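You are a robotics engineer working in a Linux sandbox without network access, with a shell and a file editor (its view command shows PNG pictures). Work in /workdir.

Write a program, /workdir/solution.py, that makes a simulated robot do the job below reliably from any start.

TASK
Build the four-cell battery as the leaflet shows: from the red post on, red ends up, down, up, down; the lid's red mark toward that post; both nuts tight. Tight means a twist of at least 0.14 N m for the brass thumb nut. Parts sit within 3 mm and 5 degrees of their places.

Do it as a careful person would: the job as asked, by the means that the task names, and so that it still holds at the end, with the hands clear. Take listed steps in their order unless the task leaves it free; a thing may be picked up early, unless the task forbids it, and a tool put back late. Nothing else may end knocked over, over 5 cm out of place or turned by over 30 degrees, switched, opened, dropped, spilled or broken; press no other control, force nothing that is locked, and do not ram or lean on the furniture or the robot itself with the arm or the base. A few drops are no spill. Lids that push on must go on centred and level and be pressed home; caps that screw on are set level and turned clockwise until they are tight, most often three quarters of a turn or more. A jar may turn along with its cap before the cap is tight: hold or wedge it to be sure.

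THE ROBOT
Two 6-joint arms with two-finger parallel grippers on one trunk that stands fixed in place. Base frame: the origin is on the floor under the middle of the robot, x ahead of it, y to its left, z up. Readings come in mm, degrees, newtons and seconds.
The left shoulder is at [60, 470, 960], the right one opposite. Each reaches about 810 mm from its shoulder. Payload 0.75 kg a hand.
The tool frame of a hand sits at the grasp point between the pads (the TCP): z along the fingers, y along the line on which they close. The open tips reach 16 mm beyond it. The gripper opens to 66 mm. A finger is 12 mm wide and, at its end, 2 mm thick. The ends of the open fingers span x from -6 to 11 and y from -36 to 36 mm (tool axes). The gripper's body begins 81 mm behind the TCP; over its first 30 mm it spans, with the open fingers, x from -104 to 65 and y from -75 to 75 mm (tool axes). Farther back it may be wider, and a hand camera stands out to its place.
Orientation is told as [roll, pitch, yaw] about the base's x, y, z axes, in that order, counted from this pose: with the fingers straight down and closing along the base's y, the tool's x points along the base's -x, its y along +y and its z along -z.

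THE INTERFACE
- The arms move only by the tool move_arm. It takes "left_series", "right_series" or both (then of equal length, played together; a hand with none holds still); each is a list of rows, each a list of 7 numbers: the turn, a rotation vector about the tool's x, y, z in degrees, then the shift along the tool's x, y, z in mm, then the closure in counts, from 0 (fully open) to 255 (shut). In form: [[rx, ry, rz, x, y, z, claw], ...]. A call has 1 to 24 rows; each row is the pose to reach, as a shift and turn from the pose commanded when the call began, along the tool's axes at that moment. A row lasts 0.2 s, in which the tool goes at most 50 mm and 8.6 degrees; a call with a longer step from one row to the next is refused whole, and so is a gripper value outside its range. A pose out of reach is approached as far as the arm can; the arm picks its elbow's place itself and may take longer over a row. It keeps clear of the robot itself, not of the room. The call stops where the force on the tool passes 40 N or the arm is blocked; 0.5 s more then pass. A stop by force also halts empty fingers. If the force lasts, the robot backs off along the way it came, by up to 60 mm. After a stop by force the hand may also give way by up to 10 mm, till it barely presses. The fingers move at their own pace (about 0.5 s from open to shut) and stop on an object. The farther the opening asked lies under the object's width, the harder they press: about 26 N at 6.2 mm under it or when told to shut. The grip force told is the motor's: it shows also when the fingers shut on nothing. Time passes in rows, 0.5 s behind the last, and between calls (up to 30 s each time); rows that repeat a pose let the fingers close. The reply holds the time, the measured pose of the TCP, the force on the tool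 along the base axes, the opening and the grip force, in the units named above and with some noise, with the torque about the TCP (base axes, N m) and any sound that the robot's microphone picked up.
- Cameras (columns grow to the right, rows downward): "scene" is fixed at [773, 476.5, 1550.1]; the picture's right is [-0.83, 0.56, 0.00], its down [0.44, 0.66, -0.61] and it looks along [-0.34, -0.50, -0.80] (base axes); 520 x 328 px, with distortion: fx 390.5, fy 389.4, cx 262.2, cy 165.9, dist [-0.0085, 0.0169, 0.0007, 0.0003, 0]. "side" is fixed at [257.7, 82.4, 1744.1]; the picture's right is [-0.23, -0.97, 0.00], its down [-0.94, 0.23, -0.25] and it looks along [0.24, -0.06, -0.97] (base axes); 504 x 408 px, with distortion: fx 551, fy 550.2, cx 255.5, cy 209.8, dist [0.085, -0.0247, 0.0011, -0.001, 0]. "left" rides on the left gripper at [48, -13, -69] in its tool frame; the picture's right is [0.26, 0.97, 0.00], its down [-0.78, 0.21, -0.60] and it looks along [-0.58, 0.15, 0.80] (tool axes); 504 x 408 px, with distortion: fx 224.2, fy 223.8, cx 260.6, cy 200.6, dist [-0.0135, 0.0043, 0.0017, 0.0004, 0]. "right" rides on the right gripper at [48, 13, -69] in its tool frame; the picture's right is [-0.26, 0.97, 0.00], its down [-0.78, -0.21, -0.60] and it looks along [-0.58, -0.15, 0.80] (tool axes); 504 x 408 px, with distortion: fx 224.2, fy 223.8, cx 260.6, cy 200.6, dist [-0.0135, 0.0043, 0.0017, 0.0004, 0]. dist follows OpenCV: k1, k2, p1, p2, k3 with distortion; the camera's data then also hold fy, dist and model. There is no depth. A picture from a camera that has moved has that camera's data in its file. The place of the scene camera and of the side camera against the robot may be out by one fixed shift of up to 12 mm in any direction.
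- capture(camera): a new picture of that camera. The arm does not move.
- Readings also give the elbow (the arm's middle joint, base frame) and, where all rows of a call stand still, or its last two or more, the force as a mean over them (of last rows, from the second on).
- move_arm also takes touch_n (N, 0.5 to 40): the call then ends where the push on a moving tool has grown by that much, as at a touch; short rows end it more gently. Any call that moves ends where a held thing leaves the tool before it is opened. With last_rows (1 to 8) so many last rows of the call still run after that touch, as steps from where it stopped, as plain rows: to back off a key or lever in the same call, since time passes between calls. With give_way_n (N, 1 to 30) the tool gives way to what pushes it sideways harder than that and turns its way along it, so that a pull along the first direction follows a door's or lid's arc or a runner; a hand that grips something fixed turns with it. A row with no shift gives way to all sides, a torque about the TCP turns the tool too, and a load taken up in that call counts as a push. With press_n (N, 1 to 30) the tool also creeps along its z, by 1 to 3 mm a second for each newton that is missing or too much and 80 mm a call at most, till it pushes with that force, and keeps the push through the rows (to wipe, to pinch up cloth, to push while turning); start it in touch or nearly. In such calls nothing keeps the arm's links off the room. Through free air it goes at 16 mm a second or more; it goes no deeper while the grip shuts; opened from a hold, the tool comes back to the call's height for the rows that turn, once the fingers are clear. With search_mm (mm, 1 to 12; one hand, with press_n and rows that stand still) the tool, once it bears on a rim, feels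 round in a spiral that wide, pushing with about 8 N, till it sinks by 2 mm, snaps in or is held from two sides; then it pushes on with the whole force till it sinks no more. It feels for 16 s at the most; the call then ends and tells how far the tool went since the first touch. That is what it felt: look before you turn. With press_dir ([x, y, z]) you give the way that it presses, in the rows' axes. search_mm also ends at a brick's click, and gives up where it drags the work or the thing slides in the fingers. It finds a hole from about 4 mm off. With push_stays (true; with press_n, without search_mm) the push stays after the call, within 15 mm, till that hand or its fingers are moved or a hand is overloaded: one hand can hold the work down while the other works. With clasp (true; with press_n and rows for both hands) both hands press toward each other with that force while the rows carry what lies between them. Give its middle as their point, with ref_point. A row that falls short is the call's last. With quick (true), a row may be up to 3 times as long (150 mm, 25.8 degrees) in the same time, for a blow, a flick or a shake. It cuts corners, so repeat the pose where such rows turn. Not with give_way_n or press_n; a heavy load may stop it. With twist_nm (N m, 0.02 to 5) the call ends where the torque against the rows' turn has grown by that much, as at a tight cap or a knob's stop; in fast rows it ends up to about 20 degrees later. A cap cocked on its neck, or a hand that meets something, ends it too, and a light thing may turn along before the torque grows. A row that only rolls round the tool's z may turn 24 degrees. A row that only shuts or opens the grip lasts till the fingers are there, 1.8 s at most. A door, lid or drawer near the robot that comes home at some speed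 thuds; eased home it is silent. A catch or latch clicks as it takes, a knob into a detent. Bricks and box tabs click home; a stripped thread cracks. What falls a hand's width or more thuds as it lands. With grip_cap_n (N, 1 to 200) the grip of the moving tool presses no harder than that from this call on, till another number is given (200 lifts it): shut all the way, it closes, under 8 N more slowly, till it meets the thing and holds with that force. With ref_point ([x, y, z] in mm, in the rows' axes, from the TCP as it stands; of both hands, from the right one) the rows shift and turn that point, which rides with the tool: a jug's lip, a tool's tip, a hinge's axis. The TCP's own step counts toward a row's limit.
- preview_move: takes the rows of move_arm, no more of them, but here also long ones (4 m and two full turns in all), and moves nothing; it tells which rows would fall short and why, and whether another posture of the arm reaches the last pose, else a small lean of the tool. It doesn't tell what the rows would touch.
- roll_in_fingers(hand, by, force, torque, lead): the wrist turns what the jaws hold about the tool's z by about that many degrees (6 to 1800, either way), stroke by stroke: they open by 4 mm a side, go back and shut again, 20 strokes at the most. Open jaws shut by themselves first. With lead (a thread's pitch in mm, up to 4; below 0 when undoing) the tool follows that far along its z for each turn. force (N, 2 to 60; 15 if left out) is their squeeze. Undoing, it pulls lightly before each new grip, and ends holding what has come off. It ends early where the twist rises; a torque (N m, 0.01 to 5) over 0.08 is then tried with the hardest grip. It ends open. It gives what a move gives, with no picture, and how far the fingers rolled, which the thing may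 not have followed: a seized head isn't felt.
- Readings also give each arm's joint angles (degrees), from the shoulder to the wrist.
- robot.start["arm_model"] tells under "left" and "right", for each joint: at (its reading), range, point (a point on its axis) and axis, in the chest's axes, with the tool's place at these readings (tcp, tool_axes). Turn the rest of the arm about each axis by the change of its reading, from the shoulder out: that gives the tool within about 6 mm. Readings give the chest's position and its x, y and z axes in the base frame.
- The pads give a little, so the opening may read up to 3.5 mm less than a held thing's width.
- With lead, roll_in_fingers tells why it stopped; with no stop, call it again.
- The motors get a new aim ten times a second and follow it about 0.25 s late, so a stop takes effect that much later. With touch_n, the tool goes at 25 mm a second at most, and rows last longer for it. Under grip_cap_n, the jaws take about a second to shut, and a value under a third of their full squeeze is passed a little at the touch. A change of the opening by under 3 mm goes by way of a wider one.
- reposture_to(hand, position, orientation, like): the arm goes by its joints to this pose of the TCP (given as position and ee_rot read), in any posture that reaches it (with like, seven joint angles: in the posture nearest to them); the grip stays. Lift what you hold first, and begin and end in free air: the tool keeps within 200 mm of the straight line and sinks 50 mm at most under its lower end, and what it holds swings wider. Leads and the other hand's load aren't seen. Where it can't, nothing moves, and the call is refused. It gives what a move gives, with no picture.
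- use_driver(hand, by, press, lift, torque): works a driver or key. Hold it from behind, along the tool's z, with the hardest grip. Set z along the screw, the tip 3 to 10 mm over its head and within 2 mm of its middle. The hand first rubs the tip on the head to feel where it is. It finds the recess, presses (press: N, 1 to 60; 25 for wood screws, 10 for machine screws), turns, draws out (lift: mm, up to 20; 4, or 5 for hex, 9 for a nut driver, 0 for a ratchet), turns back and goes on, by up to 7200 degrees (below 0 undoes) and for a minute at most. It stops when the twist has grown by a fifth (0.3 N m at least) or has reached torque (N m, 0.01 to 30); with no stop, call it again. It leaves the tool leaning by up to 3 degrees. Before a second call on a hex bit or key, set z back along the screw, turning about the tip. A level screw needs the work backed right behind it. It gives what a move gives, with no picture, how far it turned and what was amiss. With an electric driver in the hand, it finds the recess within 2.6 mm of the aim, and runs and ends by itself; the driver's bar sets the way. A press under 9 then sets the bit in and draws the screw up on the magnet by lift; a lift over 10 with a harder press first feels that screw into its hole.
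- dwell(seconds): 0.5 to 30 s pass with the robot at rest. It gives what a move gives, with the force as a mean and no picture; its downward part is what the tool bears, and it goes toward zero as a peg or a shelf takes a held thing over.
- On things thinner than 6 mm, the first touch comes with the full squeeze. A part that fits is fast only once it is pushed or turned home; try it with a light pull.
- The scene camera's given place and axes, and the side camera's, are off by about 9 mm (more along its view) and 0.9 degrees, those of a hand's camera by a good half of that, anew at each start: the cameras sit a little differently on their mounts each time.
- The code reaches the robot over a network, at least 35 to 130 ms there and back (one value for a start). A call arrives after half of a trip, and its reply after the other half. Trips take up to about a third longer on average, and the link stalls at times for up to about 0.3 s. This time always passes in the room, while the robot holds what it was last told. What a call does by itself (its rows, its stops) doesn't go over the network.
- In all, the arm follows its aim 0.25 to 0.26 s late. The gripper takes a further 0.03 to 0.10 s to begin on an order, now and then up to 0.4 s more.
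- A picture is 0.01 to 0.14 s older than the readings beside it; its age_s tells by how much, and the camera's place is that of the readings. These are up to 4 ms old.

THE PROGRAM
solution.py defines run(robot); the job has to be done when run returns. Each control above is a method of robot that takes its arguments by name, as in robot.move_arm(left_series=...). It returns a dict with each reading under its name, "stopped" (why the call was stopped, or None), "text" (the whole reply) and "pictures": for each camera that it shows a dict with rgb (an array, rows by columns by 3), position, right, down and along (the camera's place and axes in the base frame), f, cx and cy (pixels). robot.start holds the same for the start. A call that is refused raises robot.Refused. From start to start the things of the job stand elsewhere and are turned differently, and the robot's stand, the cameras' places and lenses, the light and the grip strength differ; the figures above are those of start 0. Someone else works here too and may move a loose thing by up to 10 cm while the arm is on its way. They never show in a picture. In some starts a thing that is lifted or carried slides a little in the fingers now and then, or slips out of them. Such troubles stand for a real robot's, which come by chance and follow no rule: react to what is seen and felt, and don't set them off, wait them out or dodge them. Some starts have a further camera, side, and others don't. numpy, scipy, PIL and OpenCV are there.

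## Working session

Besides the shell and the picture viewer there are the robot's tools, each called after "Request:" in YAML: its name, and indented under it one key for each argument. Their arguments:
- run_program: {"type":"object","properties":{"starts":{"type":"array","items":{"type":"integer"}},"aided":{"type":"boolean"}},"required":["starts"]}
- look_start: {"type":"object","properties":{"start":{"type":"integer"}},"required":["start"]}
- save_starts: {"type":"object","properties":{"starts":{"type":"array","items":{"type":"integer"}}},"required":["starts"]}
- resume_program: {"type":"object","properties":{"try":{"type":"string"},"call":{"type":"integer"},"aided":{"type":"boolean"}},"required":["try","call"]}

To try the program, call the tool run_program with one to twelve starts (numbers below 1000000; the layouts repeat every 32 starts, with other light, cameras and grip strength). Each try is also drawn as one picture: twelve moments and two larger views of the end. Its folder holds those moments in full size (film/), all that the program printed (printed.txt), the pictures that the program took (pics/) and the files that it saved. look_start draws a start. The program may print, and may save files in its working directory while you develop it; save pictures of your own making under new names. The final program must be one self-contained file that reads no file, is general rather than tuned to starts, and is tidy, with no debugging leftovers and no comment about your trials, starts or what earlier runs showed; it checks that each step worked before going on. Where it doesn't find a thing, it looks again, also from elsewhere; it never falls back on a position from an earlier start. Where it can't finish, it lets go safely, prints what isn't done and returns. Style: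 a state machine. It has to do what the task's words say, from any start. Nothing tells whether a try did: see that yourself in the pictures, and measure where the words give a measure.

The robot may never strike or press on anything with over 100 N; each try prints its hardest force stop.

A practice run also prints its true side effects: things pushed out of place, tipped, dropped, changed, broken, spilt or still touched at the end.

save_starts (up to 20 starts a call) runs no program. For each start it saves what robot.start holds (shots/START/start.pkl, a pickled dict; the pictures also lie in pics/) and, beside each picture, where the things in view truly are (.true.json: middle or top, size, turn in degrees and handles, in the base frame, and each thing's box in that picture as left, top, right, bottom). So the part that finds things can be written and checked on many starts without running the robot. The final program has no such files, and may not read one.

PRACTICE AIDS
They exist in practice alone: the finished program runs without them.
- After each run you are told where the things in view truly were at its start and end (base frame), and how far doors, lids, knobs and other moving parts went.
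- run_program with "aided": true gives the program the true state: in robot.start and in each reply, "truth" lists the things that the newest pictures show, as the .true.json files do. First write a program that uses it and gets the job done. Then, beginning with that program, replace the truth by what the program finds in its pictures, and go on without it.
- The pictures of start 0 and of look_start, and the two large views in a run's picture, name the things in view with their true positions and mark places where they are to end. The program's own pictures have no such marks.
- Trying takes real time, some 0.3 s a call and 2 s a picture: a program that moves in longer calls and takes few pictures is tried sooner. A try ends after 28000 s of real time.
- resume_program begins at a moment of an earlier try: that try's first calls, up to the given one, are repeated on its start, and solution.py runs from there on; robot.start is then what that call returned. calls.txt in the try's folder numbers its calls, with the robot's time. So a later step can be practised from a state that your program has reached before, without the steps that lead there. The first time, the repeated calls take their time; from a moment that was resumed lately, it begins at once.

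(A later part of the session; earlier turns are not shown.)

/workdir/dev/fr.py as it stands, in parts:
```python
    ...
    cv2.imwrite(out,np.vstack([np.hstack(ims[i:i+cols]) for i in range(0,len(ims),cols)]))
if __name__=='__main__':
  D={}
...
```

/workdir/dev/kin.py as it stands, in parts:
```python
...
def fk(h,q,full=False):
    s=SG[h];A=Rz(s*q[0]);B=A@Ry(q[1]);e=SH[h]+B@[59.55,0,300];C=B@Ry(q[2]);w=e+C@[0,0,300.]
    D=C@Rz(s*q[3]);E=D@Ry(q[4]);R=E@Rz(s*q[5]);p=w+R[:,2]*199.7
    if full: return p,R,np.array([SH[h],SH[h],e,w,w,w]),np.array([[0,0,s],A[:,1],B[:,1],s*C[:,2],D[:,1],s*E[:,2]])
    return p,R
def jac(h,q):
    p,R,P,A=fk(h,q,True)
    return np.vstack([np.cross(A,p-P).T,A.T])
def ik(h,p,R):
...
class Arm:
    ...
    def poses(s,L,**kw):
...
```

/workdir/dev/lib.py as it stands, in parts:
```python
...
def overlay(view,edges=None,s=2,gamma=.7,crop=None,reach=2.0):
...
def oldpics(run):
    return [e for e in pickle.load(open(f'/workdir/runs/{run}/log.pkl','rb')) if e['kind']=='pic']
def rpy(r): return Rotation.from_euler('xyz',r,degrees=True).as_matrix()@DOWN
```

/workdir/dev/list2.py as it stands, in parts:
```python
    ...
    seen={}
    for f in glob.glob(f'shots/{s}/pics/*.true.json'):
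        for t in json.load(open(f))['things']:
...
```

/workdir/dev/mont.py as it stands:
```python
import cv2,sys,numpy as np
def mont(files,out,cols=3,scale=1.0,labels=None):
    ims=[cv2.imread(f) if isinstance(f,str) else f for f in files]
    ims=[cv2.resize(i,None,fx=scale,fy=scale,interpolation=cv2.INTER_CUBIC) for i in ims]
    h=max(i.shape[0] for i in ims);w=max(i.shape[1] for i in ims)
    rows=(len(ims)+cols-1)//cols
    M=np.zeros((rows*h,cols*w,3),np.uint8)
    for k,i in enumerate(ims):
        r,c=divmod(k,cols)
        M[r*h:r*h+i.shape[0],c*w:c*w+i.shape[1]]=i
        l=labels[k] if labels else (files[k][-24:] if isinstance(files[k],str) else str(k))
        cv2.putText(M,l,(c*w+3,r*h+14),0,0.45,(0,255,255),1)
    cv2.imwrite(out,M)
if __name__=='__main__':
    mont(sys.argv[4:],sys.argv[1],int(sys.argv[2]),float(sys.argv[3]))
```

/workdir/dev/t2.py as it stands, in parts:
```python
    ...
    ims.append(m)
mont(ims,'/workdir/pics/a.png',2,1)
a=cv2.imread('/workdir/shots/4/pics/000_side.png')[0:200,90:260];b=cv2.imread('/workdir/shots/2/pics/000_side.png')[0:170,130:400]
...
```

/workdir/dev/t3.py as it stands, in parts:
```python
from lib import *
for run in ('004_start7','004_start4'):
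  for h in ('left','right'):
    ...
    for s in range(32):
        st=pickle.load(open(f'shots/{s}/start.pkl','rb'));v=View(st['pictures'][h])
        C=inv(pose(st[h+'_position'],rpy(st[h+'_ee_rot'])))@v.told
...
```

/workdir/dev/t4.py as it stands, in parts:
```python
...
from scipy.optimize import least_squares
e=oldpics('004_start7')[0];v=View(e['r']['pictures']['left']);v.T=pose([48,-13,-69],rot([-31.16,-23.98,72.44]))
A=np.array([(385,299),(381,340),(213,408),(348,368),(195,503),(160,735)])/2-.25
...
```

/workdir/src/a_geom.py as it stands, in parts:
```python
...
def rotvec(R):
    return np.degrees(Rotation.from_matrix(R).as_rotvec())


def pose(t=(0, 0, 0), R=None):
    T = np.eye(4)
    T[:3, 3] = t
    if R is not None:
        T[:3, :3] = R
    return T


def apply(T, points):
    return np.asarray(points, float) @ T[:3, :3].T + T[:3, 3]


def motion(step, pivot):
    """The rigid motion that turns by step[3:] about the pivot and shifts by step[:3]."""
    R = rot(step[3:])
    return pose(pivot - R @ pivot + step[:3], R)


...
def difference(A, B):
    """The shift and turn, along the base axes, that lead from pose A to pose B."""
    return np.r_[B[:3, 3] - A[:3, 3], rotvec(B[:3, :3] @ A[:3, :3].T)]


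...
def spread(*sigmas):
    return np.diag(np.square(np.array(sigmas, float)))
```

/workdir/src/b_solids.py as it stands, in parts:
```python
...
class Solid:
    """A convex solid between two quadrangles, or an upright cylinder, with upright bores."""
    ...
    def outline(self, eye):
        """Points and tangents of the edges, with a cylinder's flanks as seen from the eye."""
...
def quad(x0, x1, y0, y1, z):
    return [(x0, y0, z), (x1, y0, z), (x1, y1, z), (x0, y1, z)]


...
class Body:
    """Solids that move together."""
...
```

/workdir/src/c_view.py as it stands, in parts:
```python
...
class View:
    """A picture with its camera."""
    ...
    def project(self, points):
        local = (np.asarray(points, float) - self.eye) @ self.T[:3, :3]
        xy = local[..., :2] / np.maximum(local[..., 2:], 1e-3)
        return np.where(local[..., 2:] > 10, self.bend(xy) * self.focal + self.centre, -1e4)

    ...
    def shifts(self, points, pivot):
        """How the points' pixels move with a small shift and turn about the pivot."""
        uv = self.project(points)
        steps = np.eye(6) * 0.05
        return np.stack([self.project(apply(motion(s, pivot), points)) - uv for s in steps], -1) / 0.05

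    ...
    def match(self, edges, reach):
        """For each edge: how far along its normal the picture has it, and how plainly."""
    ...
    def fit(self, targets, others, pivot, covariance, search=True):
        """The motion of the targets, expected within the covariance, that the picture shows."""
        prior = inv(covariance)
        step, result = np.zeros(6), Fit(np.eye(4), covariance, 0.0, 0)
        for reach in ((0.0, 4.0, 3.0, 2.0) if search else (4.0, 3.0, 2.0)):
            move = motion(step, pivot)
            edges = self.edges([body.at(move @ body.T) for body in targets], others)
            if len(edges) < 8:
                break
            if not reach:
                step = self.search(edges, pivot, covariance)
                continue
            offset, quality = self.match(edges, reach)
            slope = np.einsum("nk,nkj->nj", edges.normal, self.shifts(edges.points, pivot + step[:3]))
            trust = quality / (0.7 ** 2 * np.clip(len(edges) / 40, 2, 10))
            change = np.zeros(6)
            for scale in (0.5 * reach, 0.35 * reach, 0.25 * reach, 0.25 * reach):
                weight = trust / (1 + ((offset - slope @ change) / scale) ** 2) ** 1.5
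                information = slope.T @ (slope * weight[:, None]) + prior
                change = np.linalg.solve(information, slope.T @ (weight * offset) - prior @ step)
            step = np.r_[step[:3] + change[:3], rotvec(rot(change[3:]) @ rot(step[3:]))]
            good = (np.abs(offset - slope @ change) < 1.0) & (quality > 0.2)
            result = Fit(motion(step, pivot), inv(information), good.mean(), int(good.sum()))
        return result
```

Request:
run_program:
  starts: [1,24]
  aided: true

```text
start 1: the program crashed; ended at 75 s after 59 calls; force stops 0; side effects: none; picture: runs/006_start1/film.png
truly, at the start (base frame, mm): teal cell middle [440.0, 150.0, 769.0], turned 0.0 degrees; teal cell middle [440.0, 45.0, 769.0], turned 0.0 degrees; teal cell middle [500.0, 150.0, 769.0], turned 0.0 degrees; teal cell middle [500.0, 45.0, 769.0], turned 0.0 degrees; white spacer middle [440.0, -275.0, 763.0], turned -90.0 degrees; grey contact lid middle [510.0, -275.0, 774.0], turned -90.0 degrees; brass thumb nut middle [423.0, -101.0, 766.0], turned 73.0 degrees; brass thumb nut middle [374.0, -28.0, 757.0], turned 163.0 degrees; roll stick middle [495.0, 302.0, 816.0], turned to -0.0 degrees (shut -25.0, open 25.0); cell holder middle [485.0, -90.0, 807.0], turned -90.0 degrees; transmitter power button middle [495.0, 350.0, 792.0], slid to -0.0 (shut 0.0, open 2.0); cream pack board middle [475.0, -90.0, 758.0], turned -90.0 degrees; radio transmitter middle [518.0, 350.0, 771.0], turned -90.0 degrees; throttle stick middle [483.0, 398.0, 813.0], turned to -25.0 degrees (shut -25.0, open 25.0); arming switch middle [550.0, 418.0, 806.0], turned to -25.0 degrees (shut -25.0, open 25.0); cell leaflet middle [655.0, -60.0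, 883.0], turned -90.0 degrees
truly, at the end (base frame, mm): teal cell middle [440.0, 150.0, 769.0], turned 0.0 degrees; teal cell middle [440.0, 45.0, 769.0], turned 0.0 degrees; teal cell middle [500.0, 150.0, 769.0], turned 0.0 degrees; teal cell middle [500.0, 45.0, 769.0], turned 0.0 degrees; white spacer middle [440.0, -275.0, 763.0], turned -90.0 degrees; grey contact lid middle [510.0, -275.0, 774.0], turned -90.0 degrees; brass thumb nut middle [423.0, -101.0, 766.0], turned 73.0 degrees; brass thumb nut middle [374.0, -28.0, 757.0], turned 163.0 degrees; cell holder middle [485.0, -90.0, 807.0], turned -90.0 degrees; cream pack board middle [475.0, -90.0, 758.0], turned -90.0 degrees; cell leaflet middle [655.0, -60.0, 883.0], turned -90.0 degrees; roll stick middle [495.0, 302.0, 816.0], turned to -0.0 degrees (shut -25.0, open 25.0); transmitter power button middle [495.0, 350.0, 792.0], slid to -0.0 (shut 0.0, open 2.0); radio transmitter middle [518.0, 350.0, 771.0], turned -90.0 degrees; throttle stick middle [483.0, 398.0, 813.0], turned to -25.0 degrees (shut -25.0, open 25.0); arming switch middle [550.0, 418.0, 806.0], turned to -25.0 degrees (shut -25.0, open 25.0)
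truly, parts that move: roll stick turns from -25 (shut) to 25 (open) degrees: -0 at the start, -0 to -0 on the way, -0 at the end; transmitter power button slides from 0 (shut) to 2 (open) mm: -0 at the start, -0 to -0 on the way, -0 at the end; throttle stick turns from -25 (shut) to 25 (open) degrees: -25 at the start, -25 to -25 on the way, -25 at the end; arming switch turns from -25 (shut) to 25 (open) degrees: -25 at the start, -25 to -25 on the way, -25 at the end; motor bell turns from 0 (shut) to 360 (open) degrees: 0 at the start, 0 to 0 on the way, 0 at the end
left 0 66.0
left 70 48.0
left 130 31.9
left 180 18.9
left 255 0.0
left 0 65.7
right 0 66.0
right 70 48.0
right 130 31.9
right 180 18.9
right 255 0.0
right 0 66.0
Traceback (most recent call last):
  File "solution.py", line 98, in run
    a.go(a.cp+[0,0,100],a.cR);a.goq(park['left'])
                              ~~~~~^^^^^^^^^^^^^^
  File "solution.py", line 57, in goq
    L=[fk(s.h,q0+(q-q0)*i/n) for i in range(n+1)]
                  ~^~~
TypeError: unsupported operand type(s) for -: 'float' and 'NoneType'

start 24: the program ran to its end; ended at 88 s after 65 calls; force stops 0; side effects: none; picture: runs/006_start24/film.png
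truly, at the start (base frame, mm): teal cell middle [440.0, 250.0, 769.0], turned 0.0 degrees; teal cell middle [440.0, 145.0, 769.0], turned 0.0 degrees; teal cell middle [500.0, 250.0, 769.0], turned 0.0 degrees; teal cell middle [500.0, 145.0, 769.0], turned 0.0 degrees; white spacer middle [440.0, -175.0, 763.0], turned -90.0 degrees; grey contact lid middle [510.0, -175.0, 774.0], turned -90.0 degrees; brass thumb nut middle [389.0, 223.0, 757.0], turned -160.0 degrees; brass thumb nut middle [388.0, -99.0, 757.0], turned 41.0 degrees; roll stick middle [495.0, 402.0, 816.0], turned to -0.0 degrees (shut -25.0, open 25.0); throttle stick middle [483.0, 498.0, 813.0], turned to -25.0 degrees (shut -25.0, open 25.0); transmitter power button middle [495.0, 450.0, 792.0], slid to -0.0 (shut 0.0, open 2.0); cell holder middle [485.0, 10.0, 807.0], turned -90.0 degrees; radio transmitter middle [517.0, 450.0, 771.0], turned -90.0 degrees; cream pack board middle [475.0, 10.0, 758.0], turned -90.0 degrees; arming switch middle [550.0, 519.0, 806.0], turned to -25.0 degrees (shut -25.0, open 25.0); cell leaflet middle [665.0, 116.0, 883.0], turned -89.0 degrees
truly, at the end (base frame, mm): teal cell middle [440.0, 250.0, 769.0], turned 0.0 degrees; teal cell middle [440.0, 145.0, 769.0], turned 0.0 degrees; teal cell middle [500.0, 250.0, 769.0], turned 0.0 degrees; teal cell middle [500.0, 145.0, 769.0], turned 0.0 degrees; white spacer middle [440.0, -175.0, 763.0], turned -90.0 degrees; grey contact lid middle [510.0, -175.0, 774.0], turned -90.0 degrees; brass thumb nut middle [389.0, 223.0, 757.0], turned -160.0 degrees; brass thumb nut middle [388.0, -99.0, 757.0], turned 41.0 degrees; cell holder middle [485.0, 10.0, 807.0], turned -90.0 degrees; cream pack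 board middle [475.0, 10.0, 758.0], turned -90.0 degrees; cell leaflet middle [665.0, 116.0, 883.0], turned -89.0 degrees; roll stick middle [495.0, 402.0, 816.0], turned to -0.0 degrees (shut -25.0, open 25.0); transmitter power button middle [495.0, 450.0, 792.0], slid to -0.0 (shut 0.0, open 2.0); radio transmitter middle [517.0, 450.0, 771.0], turned -90.0 degrees; throttle stick middle [483.0, 498.0, 813.0], turned to -25.0 degrees (shut -25.0, open 25.0); motor bell middle [786.0, -179.0, 925.0], turned to 0.0 degrees (shut 0.0, open 360.0)
truly, parts that move: roll stick turns from -25 (shut) to 25 (open) degrees: -0 at the start, -0 to -0 on the way, -0 at the end; throttle stick turns from -25 (shut) to 25 (open) degrees: -25 at the start, -25 to -25 on the way, -25 at the end; transmitter power button slides from 0 (shut) to 2 (open) mm: -0 at the start, -0 to -0 on the way, -0 at the end; arming switch turns from -25 (shut) to 25 (open) degrees: -25 at the start, -25 to -25 on the way, -25 at the end; motor bell turns from 0 (shut) to 360 (open) degrees: 0 at the start, 0 to 0 on the way, 0 at the end
left 0 66.0
left 70 48.0
left 130 31.9
left 180 18.9
left 255 0.0
left 0 65.4
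right 0 66.0
right 70 48.0
right 130 31.9
right 180 18.9
right 255 0.0
right 0 66.0
```

```bash
cd /workdir; cat >> dev/lib.py <<'E'
def loadpic(f):
    p=json.load(open(f[:-4]+'.json'));p['rgb']=cv2.imread(f)[...,::-1].copy();return p
def runpics(run,cam):
    return [loadpic(f) for f in sorted(glob.glob(f'/workdir/runs/{run}/pics/*_{cam}.png'))]
E
cat > dev/t5.py <<'E'
from lib import *
from scipy.optimize import least_squares
NOM={'left':pose([48,-13,-69],rot([-31.16,-23.98,72.44])),'right':pose([48,13,-69],rot([-25.66,-33.37,100.8]))}
def fingers(g,op):
    x0,x1,y0,t0,xa,xb,y1,t1,k=g;S=[]
    for s in (-1,1):
        o=op/2*k
        S.append(Solid('finger',quad(xa,xb,s*(o+y1),s*(o+y1+t1),-38),quad(x0,x1,s*(o+y0),s*(o+y0+t0),16)))
    return Body(S)
g=np.array([-5,4,0,2,-14,18,1.5,17,1.])
wall=Body([box('table',(-900,900),(-900,900),(100,110),edges=False)])
D=[]
for run in ('006_start1','006_start24'):
    for h in NOM:
        for p,op in zip(runpics(run,h)[1:],(66,48,31.9,18.9)):
            D.append((run,h,View(p),op))
for s in range(32):
    st=pickle.load(open(f'shots/{s}/start.pkl','rb'))
    for h in NOM: D.append((s,h,View(st['pictures'][h]),66))
keys=sorted({(str(d[0]),d[1]) for d in D});C={k:np.zeros(6) for k in keys}
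def cam(k,c): return motion(c,NOM[k[1]][:3,3])@NOM[k[1]]
def edges(v,f):
    e=v.edges([f],[wall]);return e[(norm(e.step,axis=1)>.6)&(e.points[:,2]>-34)]
# the coarse stage: fit each camera
for k in keys:
    d=[d for d in D if (str(d[0]),d[1])==k][0];v=d[2];v.T=NOM[k[1]].copy()
    r=v.fit([fingers(g,66)],[wall],v.eye.copy(),spread(4,4,4,.3,.3,.3))
    C[k]=difference(NOM[k[1]],inv(r.move)@v.T)
for it,reach in enumerate((6,5,4,3,2,2)):
    A=[];b=[];n=len(g)+6*len(keys);Hs=np.zeros((n,n));gs=np.zeros(n);res=[]
    for d in D:
        k=(str(d[0]),d[1]);v=d[2];v.T=cam(k,C[k]);f=fingers(g,d[3]);e=edges(v,f)
        o,q=v.match(e,reach);J=np.zeros((len(e),n));i=len(g)+6*keys.index(k)
        J[:,i:i+6]=-np.einsum('nk,nkj->nj',e.normal,v.shifts(e.points,v.eye))
        # bilinear coordinates of the samples
        P=e.points;sg=np.sign(P[:,1]);w=(P[:,2]+38)/54
        def parts(g): 
            x0,x1,y0,t0,xa,xb,y1,t1,kk=g
            return xa+(x0-xa)*w,xb+(x1-xb)*w,d[3]/2*kk+y1+(y0-y1)*w,t1+(t0-t1)*w
        a,bb,yy,tt=parts(g);u=(P[:,0]-a)/(bb-a);vv=(abs(P[:,1])-yy)/tt
        for j in range(len(g)):
            g2=g.copy();g2[j]+=.01;a,bb,yy,tt=parts(g2)
            J[:,j]=((v.project(np.c_[a+u*(bb-a),sg*(yy+vv*tt),P[:,2]])-e.uv)*e.normal).sum(1)/.01
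        wt=q/(1+(o/(reach*.35))**2)*(1 if isinstance(d[0],str) else .3);Hs+=J.T@(J*wt[:,None]);gs+=J.T@(wt*o);res+=list(o[q>.3])
    pr=np.r_[[.01]*8,10,np.tile([1/9]*3+[1/.09]*3,len(keys))];x=np.r_[np.zeros(len(g)),np.concatenate([C[k] for k in keys])]
    dx=np.linalg.solve(Hs*.3+np.diag(pr),gs*.3-pr*x);g+=dx[:len(g)]
    for i,k in enumerate(keys): C[k]+=dx[len(g)+6*i:][:6]
    print(g,np.median(np.abs(res)))
for h in NOM:
    M=np.array([C[k] for k in keys if k[1]==h]);print(h,M.mean(0),M.std(0),abs(M).max(0))
print({k:C[k] for k in keys if len(k[0])>3 or k[0] in('1','24','7','4')})
pickle.dump(C,open('dev/mounts.pkl','wb'))
ims=[]
for d in [D[i] for i in (0,3,6,12,15,20)]:
    k=(str(d[0]),d[1]);v=d[2];v.T=cam(k,C[k]);ims.append(overlay(v,edges(v,fingers(g,d[3])),s=2,crop=((252,230),320,240)))
mont(ims,'pics/a.png',3,1)
E
time python3 dev/t5.py
```

```text
[ -0.98   8.49   0.02   1.64 -16.99  19.91   3.97  19.96   0.99] 0.5865678495556388
[ -1.23   8.51   0.12   1.65 -19.75  19.32   5.08  20.4    0.99] 0.32920577004734064
[ -1.32   8.51   0.12   1.63 -20.33  19.22   5.3   20.4    0.99] 0.19425492338394906
[ -1.34   8.51   0.1    1.64 -20.46  19.21   5.33  20.38   1.  ] 0.1794350015648951
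[ -1.33   8.51   0.1    1.63 -20.46  19.2    5.33  20.39   1.  ] 0.17614859329139998
[ -1.32   8.51   0.09   1.64 -20.46  19.19   5.34  20.42   1.  ] 0.18119946746771443
left [-0.06  0.61 -0.43 -0.02 -0.01 -0.03] [3.62 3.42 3.43 0.1  0.04 0.15] [9.39 6.09 8.68 0.36 0.12 0.42]
right [ 0.06 -0.73  1.12 -0.01  0.02  0.02] [3.55 3.04 3.82 0.11 0.09 0.17] [7.56 7.22 9.15 0.23 0.34 0.37]
{('006_start1', 'left'): array([-2.47,  1.59,  0.87, -0.36, -0.04,  0.18]), ('006_start1', 'right'): array([ 4.11,  0.38, -1.3 ,  0.05,  0.34,  0.25]), ('006_start24', 'left'): array([-1.76,  5.52,  0.06,  0.15, -0.12, -0.42]), ('006_start24', 'right'): array([ 5.54, -5.75, -2.06, -0.22,  0.26,  0.28]), ('1', 'left'): array([-2.49,  1.79,  0.78, -0.15, -0.03,  0.17]), ('1', 'right'): array([ 4.31,  0.02, -0.95, -0.04,  0.11,  0.11]), ('24', 'left'): array([-1.77,  5.62, -0.23,  0.06, -0.04, -0.29]), ('24', 'right'): array([ 5.67, -5.61, -1.67, -0.06,  0.08,  0.25]), ('4', 'left'): array([-0.16, -6.09,  1.3 ,  0.19,  0.03, -0.06]), ('4', 'right'): array([-2.92,  4.12,  3.8 , -0.19, -0.  ,  0.12]), ('7', 'left'): array([ 6.27, -1.64, -4.96,  0.05,  0.03, -0.12]), ('7', 'right'): array([-3.43, -2.92,  3.06, -0.06, -0.05,  0.18])}
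real	0m10.726s
user	0m17.586s
sys	0m2.087s
```

View /workdir/pics/a.png

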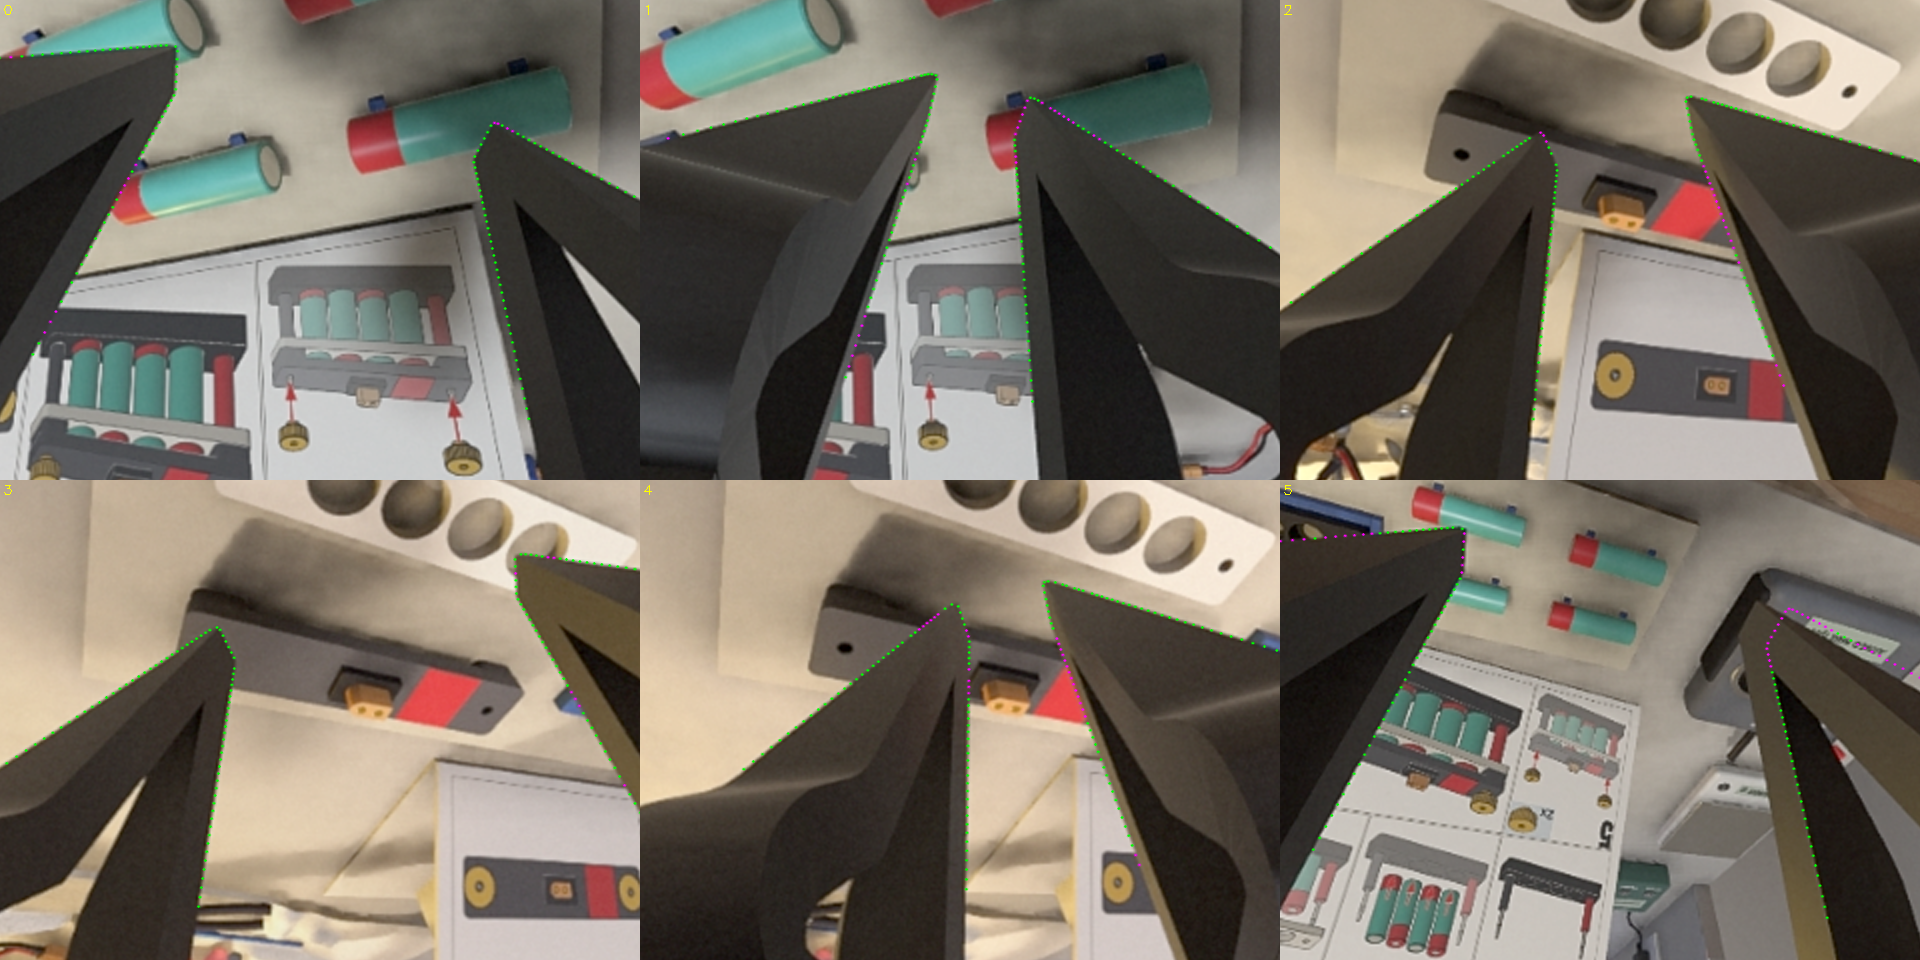

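```bash
cd /workdir; cat > dev/t6.py <<'E'
from lib import *
from scipy.spatial import cKDTree
NOM={'left':pose([48,-13,-69],rot([-31.16,-23.98,72.44])),'right':pose([48,13,-69],rot([-25.66,-33.37,100.8]))}
C=pickle.load(open('dev/mounts.pkl','rb'))
def fingers(op):
    S=[]
    for s in (-1,1):
        o=op/2;a=quad(-1.3,8.5,s*(o+.1),s*(o+1.7),16);b=quad(-20.5,19.2,s*(o+5.3),s*(o+25.7),-38);c=quad(-26,36,s*(o+6),s*(o+32),-58)
        S+=[Solid('finger',b,a),Solid('finger',c,b,edges=False),box('finger',(-26,30),(s*(o+6),s*(o+32)),(-80,-58),edges=False)]
    return S
G=dict(bt=8.5,fx=22,fy=78,fix=17,fiy=73,hh=16,hx=16,hy=72,pitch=25,pr=11,py=62,sr=5,sh=60,rr=2.5,rh=88,tr=1.7,th=96,cr=10.5,cl=35,cred=20,cz=10.5,
  sx=16,sy=72,st=8,shr=11,ssr=3,lx=16,ly=72,lt=18,lb=8,lf=52,lr=3,m0=22,m1=48,kx=10,ky=12,kh=22,ox=4.5,oy=8,oh=30,fh=8,bx=75,by=290)
if os.path.exists('dev/G.pkl'): G.update(pickle.load(open('dev/G.pkl','rb')))
def scene(g,st):
    class o: pass
    o.__dict__;o=type('o',(),g)
    T={t['name']:t for t in st};H=np.array(T['cell holder']['centre']);H[2]=758.8
    board=Body([box('cream',(-10-o.bx,-10+o.bx),(-o.by,o.by),(-o.bt,0))]+[box('blue',(s*o.fix,s*o.fx),(-o.fy,o.fy),(0,o.fh)) for s in(-1,1)]+[box('blue',(-o.fix,o.fix),(s*o.fiy,s*o.fy),(0,o.fh)) for s in(-1,1)],pose(H))
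    holder=Body([box('black',(-o.hx,o.hx),(-o.hy,o.hy),(0,o.hh),bores=[(0,k*o.pitch,o.pr,4) for k in(-1.5,-.5,.5,1.5)])]+sum([[rod(c,o.sr,(o.hh,o.sh),0,s*o.py),rod('steel',o.rr,(o.sh,o.rh),0,s*o.py),rod('steel',o.tr,(o.rh,o.th),0,s*o.py)] for s,c in((1,'red'),(-1,'black'))],[]),pose(H))
    cell=[rod('teal',o.cr,(-o.cl,o.cred)),rod('red',o.cr,(o.cred,o.cl))]
    B=[board,holder]+[Body(cell,pose(H+[x,y,o.cz],rot([90,0,0]))) for x in(-45,15) for y in(135,240)]
    if T['white spacer']['yaw']==-90: B.append(Body([box('white',(-o.sx,o.sx),(-o.sy,o.sy),(0,o.st),bores=[(0,k*o.pitch,o.shr,-9) for k in(-1.5,-.5,.5,1.5)]+[(0,s*o.py,o.ssr,-9) for s in(-1,1)])],pose(H+[-45,-185,0])))
    if T['grey contact lid']['yaw']==-90: B.append(Body([box('grey',(-o.lx,o.lx),(-o.ly,o.ly),(o.lb,o.lt),bores=[(0,s*o.py,o.lr,-9) for s in(-1,1)]),box('red',(-o.lx+.5,o.lx-.5),(o.m0,o.m1),(o.lt,o.lt+.2)),box('black',(-o.kx,o.kx),(-o.ky,o.ky),(o.lt,o.kh)),box('orange',(-o.ox,o.ox),(-o.oy,o.oy),(o.kh,o.oh))]+[box('grey',(-o.lx,o.lx),(s*o.lf,s*o.ly),(0,o.lb)) for s in(-1,1)],pose(H+[25,-185,0])))
    L=np.array(T['cell leaflet']['centre']);L[2]=750
    O=[Body([box('table',(-130,600),(-900,900),(-40,-o.bt),edges=False)],pose(H)),Body([Solid('paper',quad(-96,96,-210,210,0),quad(50,55,-210,210,265),edges=False)],pose(L))]
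    return B,O,H
def allpts(v,B):
    return np.vstack([apply(b.T,s.outline(apply(inv(b.T),v.eye))[0]) for b in B for s in b.solids])
if __name__=='__main__':
  D=[]
  for run,s in (('004_start7',7),('004_start4',4),('006_start1',1),('006_start24',24)):
    st=sum([json.load(open(f))['things'] for f in glob.glob(f'shots/{s}/pics/*.true.json')],[])
    for h in NOM:
        k=(run,h) if (run,h) in C else (str(s),h);M=motion(C[k],NOM[h][:3,3])@NOM[h]
        P=runpics(run,h)[1:]
        if run.startswith('006'): P=P[:1]+P[6:(-2 if (s,h)==(24,'left') else None)]
        for p in P:
            v=View(p);v.T=v.told@inv(NOM[h])@M;D.append(dict(run=run,h=h,v=v,st=st,M=M,T0=v.T.copy()))
  for d in D:
    v=d['v'];B,O,H=scene(G,d['st']);F=Body(fingers(66),v.T@inv(d['M']))
    r=v.fit(B,O+[F],F.place,spread(6,6,6,2,2,2));v.T=inv(r.move)@v.T;d['share']=r.share
  print(np.array([d['share'] for d in D]))
  keys=list(G);fixed=('hx','hy','bx','by')
  for it,reach in enumerate((5,4,3,2.5,2,2)):
    n=len(keys);Hs=np.zeros((n,n));gs=np.zeros(n);res=[];keep=[]
    S={}
    for d in D:
        if d['run'] not in S: S[d['run']]=[scene(G,d['st'])]+[scene({**G,k:G[k]+1e-4},d['st']) for k in keys]
        v=d['v'];B,O,H=S[d['run']][0];F=Body(fingers(66),v.T@inv(d['M']));e=v.edges(B,O+[F]);o,q=v.match(e,reach)
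        P=allpts(v,B);ix=cKDTree(P).query(e.points)[1];J=np.zeros((len(e),n))
        for j,k in enumerate(keys):
            P2=allpts(v,S[d['run']][j+1][0])
            if len(P2)==len(P): J[:,j]=((v.project(P2[ix])-e.uv)*e.normal).sum(1)/1e-4
        K=np.einsum('nk,nkj->nj',e.normal,v.shifts(e.points,v.eye));w=q/(1+(o/(reach*.35))**2)
        A=inv(K.T@(K*w[:,None])+np.eye(6)*1);Bm=K.T@(J*w[:,None]);b=K.T@(w*o)
        d['share']=((abs(o)<1)&(q>.2)).mean()
        if d['share']>.3 or it<2: Hs+=J.T@(J*w[:,None])-Bm.T@A@Bm;gs+=J.T@(w*o)-Bm.T@A@b
        keep.append((A,Bm,b));res+=list(o[q>.3])
    dx=np.linalg.solve(Hs+np.diag([1e7 if k in fixed else 1 for k in keys]),gs)
    for k,x in zip(keys,dx): G[k]+=x
    for d,(A,Bm,b) in zip(D,keep): v=d['v'];v.T=inv(motion(A@(b-Bm@dx),v.eye))@v.T
    print(np.median(np.abs(res)),np.mean([d['share'] for d in D]))
  print({k:round(float(x),2) for k,x in G.items()});print(np.array([d['share'] for d in D]))
  pickle.dump(G,open('dev/G.pkl','wb'));pickle.dump([dict(run=d['run'],h=d['h'],T=d['v'].T,told=d['v'].told,M=d['M'],share=d['share']) for d in D],open('dev/poses.pkl','wb'))
  ims=[]
  for i in (2,5,89,92):
    d=D[i];v=d['v'];B,O,H=scene(G,d['st']);ims.append(overlay(v,v.edges(B,O+[Body(fingers(66),v.T@inv(d['M']))]),s=2,crop=((252,150),504,300)))
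  mont(ims,'pics/a.png',2,1)
E
time python3 dev/t6.py
```

```text
[0.66 0.62 0.77 0.65 0.72 0.72 0.66 0.68 0.69 0.71 0.66 0.66 0.73 0.66 0.63 0.72 0.7  0.64 0.63 0.64 0.66 0.61 0.72 0.61 0.61 0.66 0.6  0.68 0.67 0.61 0.49 0.53 0.65
 0.46 0.46 0.64 0.72 0.69 0.65 0.71 0.66 0.7  0.75 0.75 0.7  0.69 0.65 0.71 0.53 0.58 0.63 0.72 0.7  0.64 0.67 0.69 0.73 0.59 0.67 0.71 0.72 0.64 0.71 0.73 0.62 0.66
 0.58 0.52 0.7  0.67 0.66 0.79 0.66 0.66 0.7  0.81 0.71 0.69 0.77 0.78 0.55 0.49 0.7  0.52 0.56 0.39 0.39 0.64 0.51 0.56 0.63 0.48 0.7  0.61 0.66 0.62 0.54 0.52 0.65
 0.65 0.51 0.54 0.39 0.63 0.51 0.62 0.65 0.43 0.68 0.55 0.69 0.67]
0.44783191896610414 0.6348282957861006
0.2111412684481095 0.7724906440407496
0.1738134366119772 0.8170987575588872
0.1641366242637483 0.8240689403189059
0.15857471365801568 0.8258026470852498
0.15579437772708654 0.8256648890189654
{'bt': 9.22, 'fx': 22.38, 'fy': 78.43, 'fix': 16.2, 'fiy': 72.39, 'hh': 16.69, 'hx': 16.0, 'hy': 72.0, 'pitch': 24.5, 'pr': 10.94, 'py': 61.03, 'sr': 5.56, 'sh': 58.85, 'rr': 2.15, 'rh': 88.7, 'tr': 1.56, 'th': 94.94, 'cr': 9.96, 'cl': 34.99, 'cred': 18.09, 'cz': 10.72, 'sx': 16.1, 'sy': 72.09, 'st': 7.93, 'shr': 10.94, 'ssr': 2.63, 'lx': 15.88, 'ly': 71.65, 'lt': 14.98, 'lb': 1.82, 'lf': 52.49, 'lr': 2.57, 'm0': 21.67, 'm1': 47.16, 'kx': 7.59, 'ky': 12.85, 'kh': 19.63, 'ox': 3.66, 'oy': 7.88, 'oh': 29.24, 'fh': 7.23, 'bx': 75.0, 'by': 290.0}
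[0.82 0.85 0.83 0.82 0.8  0.82 0.84 0.84 0.84 0.83 0.84 0.85 0.81 0.87 0.87 0.86 0.89 0.83 0.82 0.82 0.81 0.8  0.81 0.82 0.8  0.84 0.77 0.86 0.82 0.82 0.79 0.82 0.8
 0.79 0.77 0.74 0.79 0.85 0.8  0.8  0.76 0.85 0.88 0.87 0.83 0.84 0.83 0.82 0.77 0.77 0.8  0.85 0.84 0.76 0.77 0.79 0.84 0.81 0.8  0.84 0.81 0.78 0.84 0.87 0.79 0.81
 0.82 0.79 0.84 0.79 0.86 0.83 0.84 0.72 0.77 0.86 0.77 0.83 0.84 0.86 0.76 0.74 0.93 0.85 0.69 0.86 0.81 0.81 0.81 0.85 0.82 0.79 0.91 0.9  0.88 0.84 0.85 0.78 0.85
 0.91 0.78 0.9  0.8  0.91 0.87 0.91 0.81 0.82 0.93 0.83 0.9  0.87]
real	1m28.271s
user	2m38.227s
sys	0m2.803s
```

View /workdir/pics/a.png

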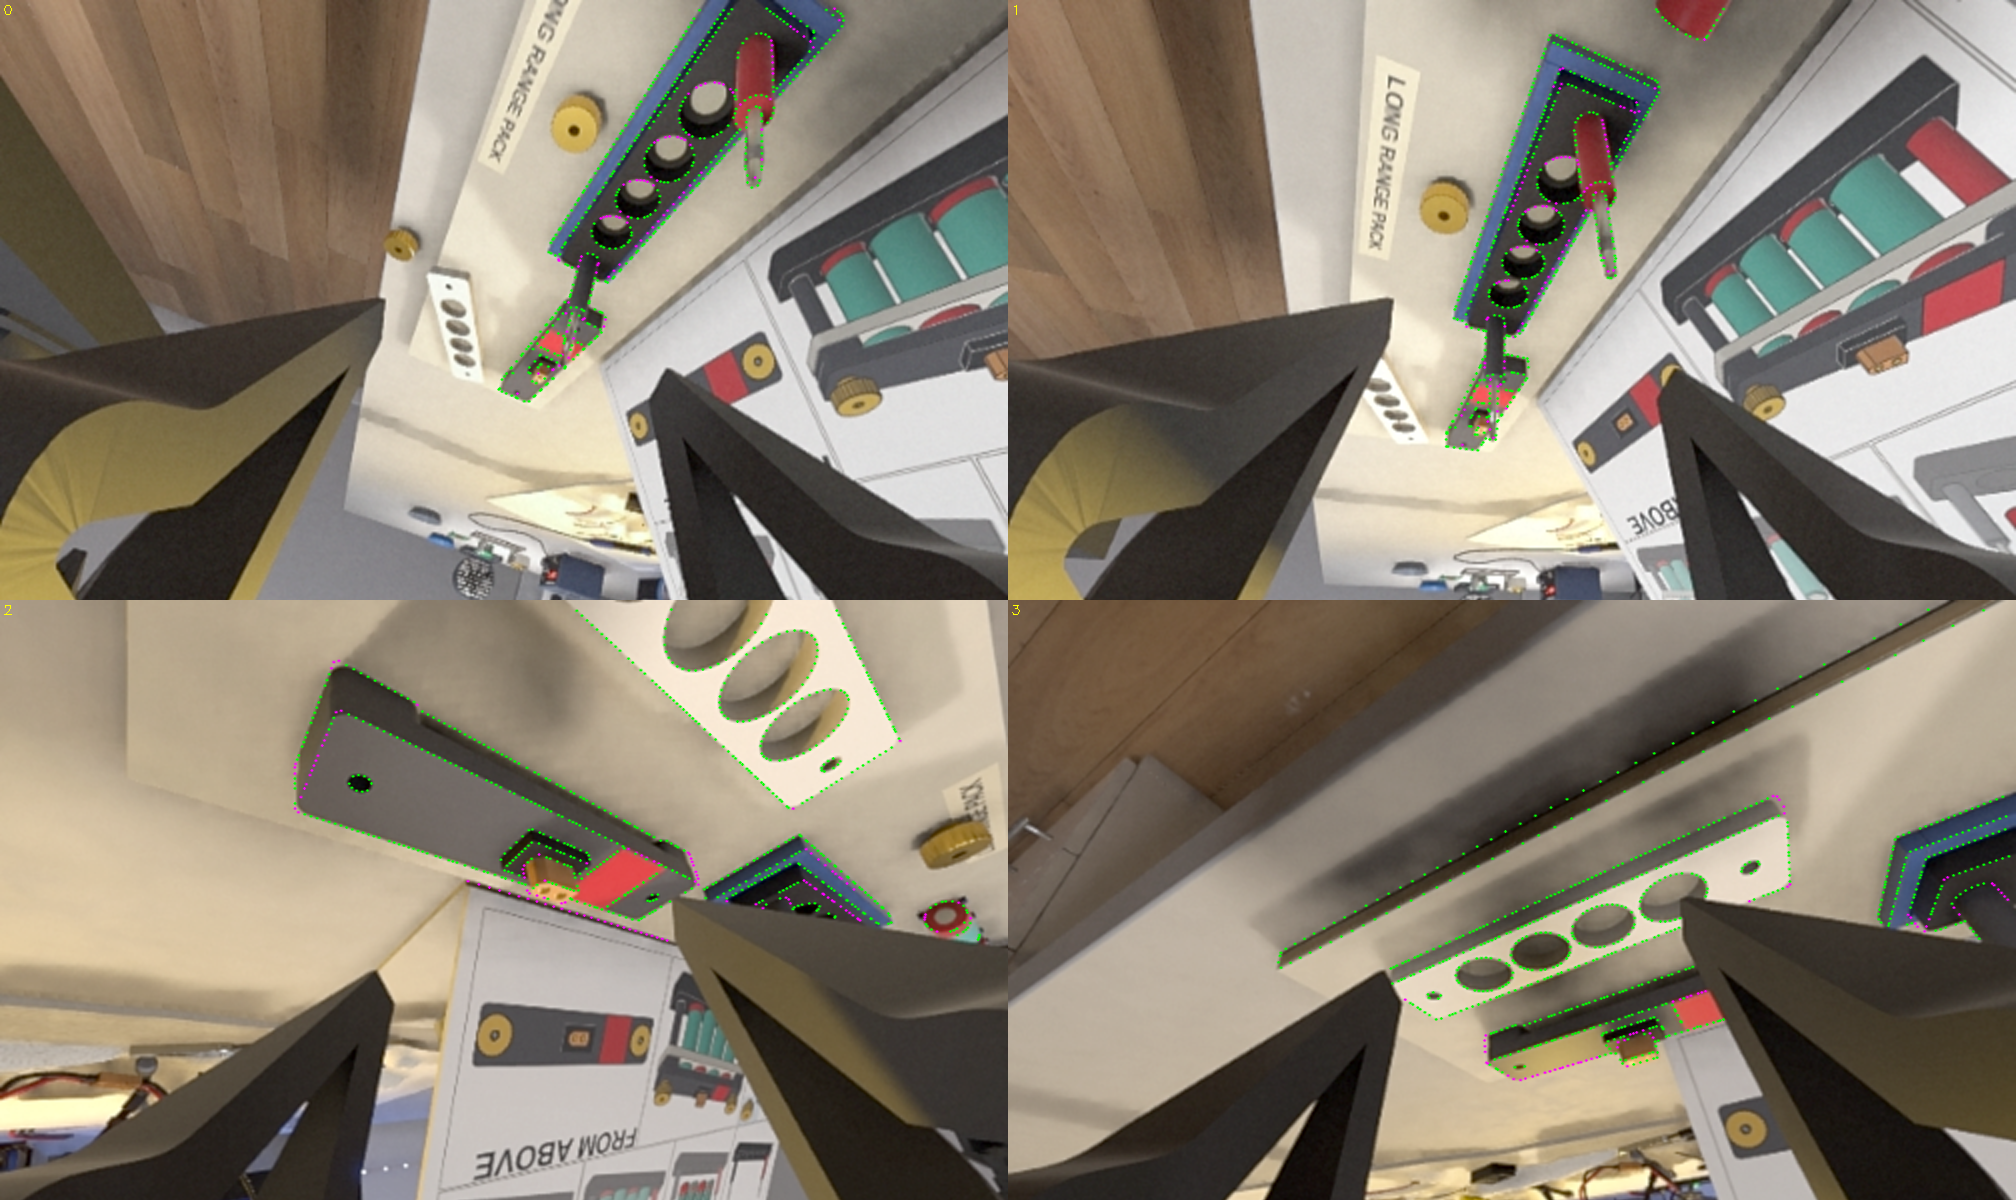

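```bash
cd /workdir; cat > dev/t7.py <<'E'
from lib import *
import kin
NOM={'left':pose([48,-13,-69],rot([-31.16,-23.98,72.44])),'right':pose([48,13,-69],rot([-25.66,-33.37,100.8]))}
D=pickle.load(open('dev/poses.pkl','rb'))
for key in sorted({(d['run'],d['h']) for d in D}):
    S=[d for d in D if (d['run'],d['h'])==key];h=key[1]
    E=[];J=[];Q=[];DQ=[]
    for d in S:
        Tr=d['told']@inv(NOM[h]);Tt=d['T']@inv(d['M']);q=kin.ik(h,Tr[:3,3],Tr[:3,:3]);j=kin.jac(h,q);j[:3]*=np.pi/180
        E.append(difference(Tr,Tt));J.append(j);Q.append(q);DQ.append(np.linalg.solve(j,E[-1]))
    E=np.array(E);DQ=np.array(DQ);W=np.array([1,1,1,3,3,3.])
    x=np.linalg.lstsq(np.vstack([j*W[:,None] for j in J]),(E*W).ravel(),rcond=None)[0]
    res=E-np.array([j@x for j in J])
    print(key,len(S),'\n err mean',E.mean(0),'std',E.std(0),'\n offsets',x,'res std',res.std(0),'dq std',DQ.std(0))
    if key==('004_start7','right'):
        for q,dq in zip(Q,DQ): print(np.round(q),dq)
E
python3 dev/t7.py
```

```text
('004_start4', 'left') 20 
 err mean [ 0.2   1.97 -3.11  1.51  0.29 -1.12] std [1.15 0.61 0.69 0.21 0.33 0.25] 
 offsets [-0.05  0.58 -0.66 -0.31  1.3  -1.18] res std [0.46 0.6  0.55 0.22 0.24 0.19] dq std [0.13 0.37 0.73 0.68 0.52 0.69]
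('004_start4', 'right') 20 
 err mean [-2.23 -2.14  0.13  4.51  2.68 -6.62] std [1.17 2.15 3.36 1.14 0.58 0.58] 
 offsets [-0.89 -0.96  1.24  3.33 -1.18  5.57] res std [0.59 0.87 0.45 0.12 0.14 0.22] dq std [0.13 0.24 0.46 0.32 0.31 0.54]
('004_start7', 'left') 20 
 err mean [-0.11  3.07 -1.9   0.99  0.65 -0.83] std [0.68 0.94 1.03 0.62 0.5  0.5 ] 
 offsets [-0.36  0.22 -0.23  0.74  0.96 -1.89] res std [0.39 0.41 0.56 0.18 0.29 0.12] dq std [0.08 0.26 0.51 0.45 0.49 0.5 ]
('004_start7', 'right') 20 
 err mean [ 0.54 -1.66  1.    1.36  0.87  0.27] std [0.93 1.21 1.63 0.47 0.34 0.49] 
 offsets [-0.66 -0.54  0.69  2.01 -0.65 -1.23] res std [0.58 0.53 0.35 0.12 0.11 0.11] dq std [0.09 1.47 2.95 0.42 1.47 0.73]
[ 49.  50.  43.   4.  78. -40.] [-0.74 -1.33  2.26  2.25 -1.69 -1.56]
[48. 55. 29. -1. 95. 50.] [-0.59 -1.93  3.6   1.82 -2.5  -1.3 ]
[ 52.  49.  41.   3.  77. -13.] [-0.7  -1.35  2.23  2.17 -1.67 -1.4 ]
[ 59.  48.  55. -28.  54.  31.] [-0.53 -0.66  1.12  1.5  -1.02 -0.55]
[ 59.  48.  56. -31.  44.  27.] [-0.54 -0.79  1.4   1.17 -1.2  -0.21]
[ 59.  53.  42. -17.  74.  76.] [-0.59 -0.78  1.29  1.8  -1.06 -1.02]
[45. 37. 79. 10. 24. 11.] [-0.67 -0.5   0.85  2.35 -1.09 -1.61]
[ 53.  58.  21. -17.  91.  47.] [-0.65 -2.69  5.03  2.01 -2.92 -0.5 ]
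[ 43.  31.  72.  10.  55. -26.] [-0.86 -0.77  1.08  2.51 -0.98 -1.79]
[ 43.  31.  74.   8.  64. -30.] [-0.81 -0.85  1.26  2.35 -1.17 -1.72]
[ 55.  44.  63. -37.  46.  79.] [-0.69 -0.51  0.72  1.8  -0.79 -0.9 ]
[ 56.  41.  62. -30.  65.  51.] [-0.74 -0.53  0.61  2.11 -0.71 -1.3 ]
[50. 38. 71.  1. 34. 16.] [-0.59 -0.59  0.89  1.85 -0.99 -1.04]
[ 52.  37.  79. -41.  31.  80.] [-0.65 -0.45  0.69  1.35 -0.82 -0.49]
[ 52.  39.  77. -43.  29.  79.] [-0.64 -0.42  0.7   1.14 -0.85 -0.29]
[ 44.  67.  16.  17.  76. -18.] [-0.73 -7.22 14.27  2.76 -7.56 -3.58]
[ 49.  44.  52.   9.  74. -19.] [-0.77 -1.08  1.69  2.31 -1.37 -1.65]
[ 53.  55.  28. -10.  87.  43.] [-0.67 -1.43  2.56  1.98 -1.79 -1.03]
[ 60.  60.  25. -16.  80.  71.] [-0.56 -1.24  2.18  1.72 -1.43 -0.81]
[ 61.  60.  24. -17.  76.  72.] [-0.57 -1.89  3.5   1.7  -2.16 -0.62]
('006_start1', 'left') 7 
 err mean [ 4.16  4.32  0.47 -1.87  3.19  5.07] std [2.34 3.13 2.   0.51 0.7  0.63] 
 offsets [-1.21  0.36 -0.86  2.88  1.52  2.93] res std [0.66 0.47 0.39 0.17 0.14 0.1 ] dq std [0.08 0.34 0.65 0.42 0.53 0.48]
('006_start1', 'right') 9 
 err mean [ 0.3  -5.87 -0.73  1.44  1.55 -1.19] std [3.94 3.63 3.35 0.9  1.58 0.66] 
 offsets [-1.51 -0.3   0.42  4.01 -0.43 -3.37] res std [0.24 0.43 0.31 0.15 0.12 0.09] dq std [0.06 0.16 0.2  0.67 0.3  0.78]
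('006_start24', 'left') 7 
 err mean [-4.09 -7.06 -1.45  1.87 -1.87 -2.17] std [3.14 3.81 2.33 0.83 0.78 0.72] 
 offsets [ 1.67  0.08  0.24 -3.79 -1.01  1.85] res std [0.34 0.3  0.51 0.14 0.17 0.08] dq std [0.05 0.13 0.15 0.47 0.43 0.5 ]
('006_start24', 'right') 9 
 err mean [ 3.48 -9.86 -0.29  2.19  3.15 -3.33] std [4.   4.98 4.32 1.13 0.82 0.72] 
 offsets [-2.22 -0.02 -0.26  5.19  1.17 -2.17] res std [0.37 0.6  0.41 0.18 0.29 0.11] dq std [0.08 0.3  0.49 0.52 0.7  0.53]
```

```bash
cd /workdir
cat > dev/t8.py <<'E'
from lib import *
import kin
log=oldpics('006_start24');ims=[]
D=[d for d in pickle.load(open('dev/poses.pkl','rb'))]
C=pickle.load(open('dev/mounts.pkl','rb'))
NOM={'left':pose([48,-13,-69],rot([-31.16,-23.98,72.44]))}
off={'left':np.array([1.67,.08,.24,-3.79,-1.01,1.85]),'right':np.array([-2.22,-.02,-.26,5.19,1.17,-2.17])}
def true(h,T):
    p,R=kin.fk(h,kin.ik(h,T[:3,3],T[:3,:3])+off[h]);return pose(p,R)
for e in log[-2:]:
    v=View(e['r']['pictures']['left']);v.T=true('left',v.told@inv(NOM['left']))@motion(C['006_start24','left'],NOM['left'][:3,3])@NOM['left']
    T=true('right',pose(e['prev']['right_position'],rpy(e['prev']['right_ee_rot'])))
    im=overlay(v,None,2,.5)
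    for S,col in ((box('grey',(-30,35),(-75,75),(-111,-81)),(0,255,0)),(box('grey',(-104,-50),(-25,25),(-150,-100)),(0,0,255)),(box('grey',(38,65),(0,26),(-90,-62)),(255,255,0))):
        for u in v.project(apply(T,S.curves[0])): cv2.circle(im,(int(u[0]*2),int(u[1]*2)),1,col,-1)
    ims.append(im)
mont(ims,'pics/a.png',2,.9)
E
python3 dev/t8.py
```

```text
(no output)
```

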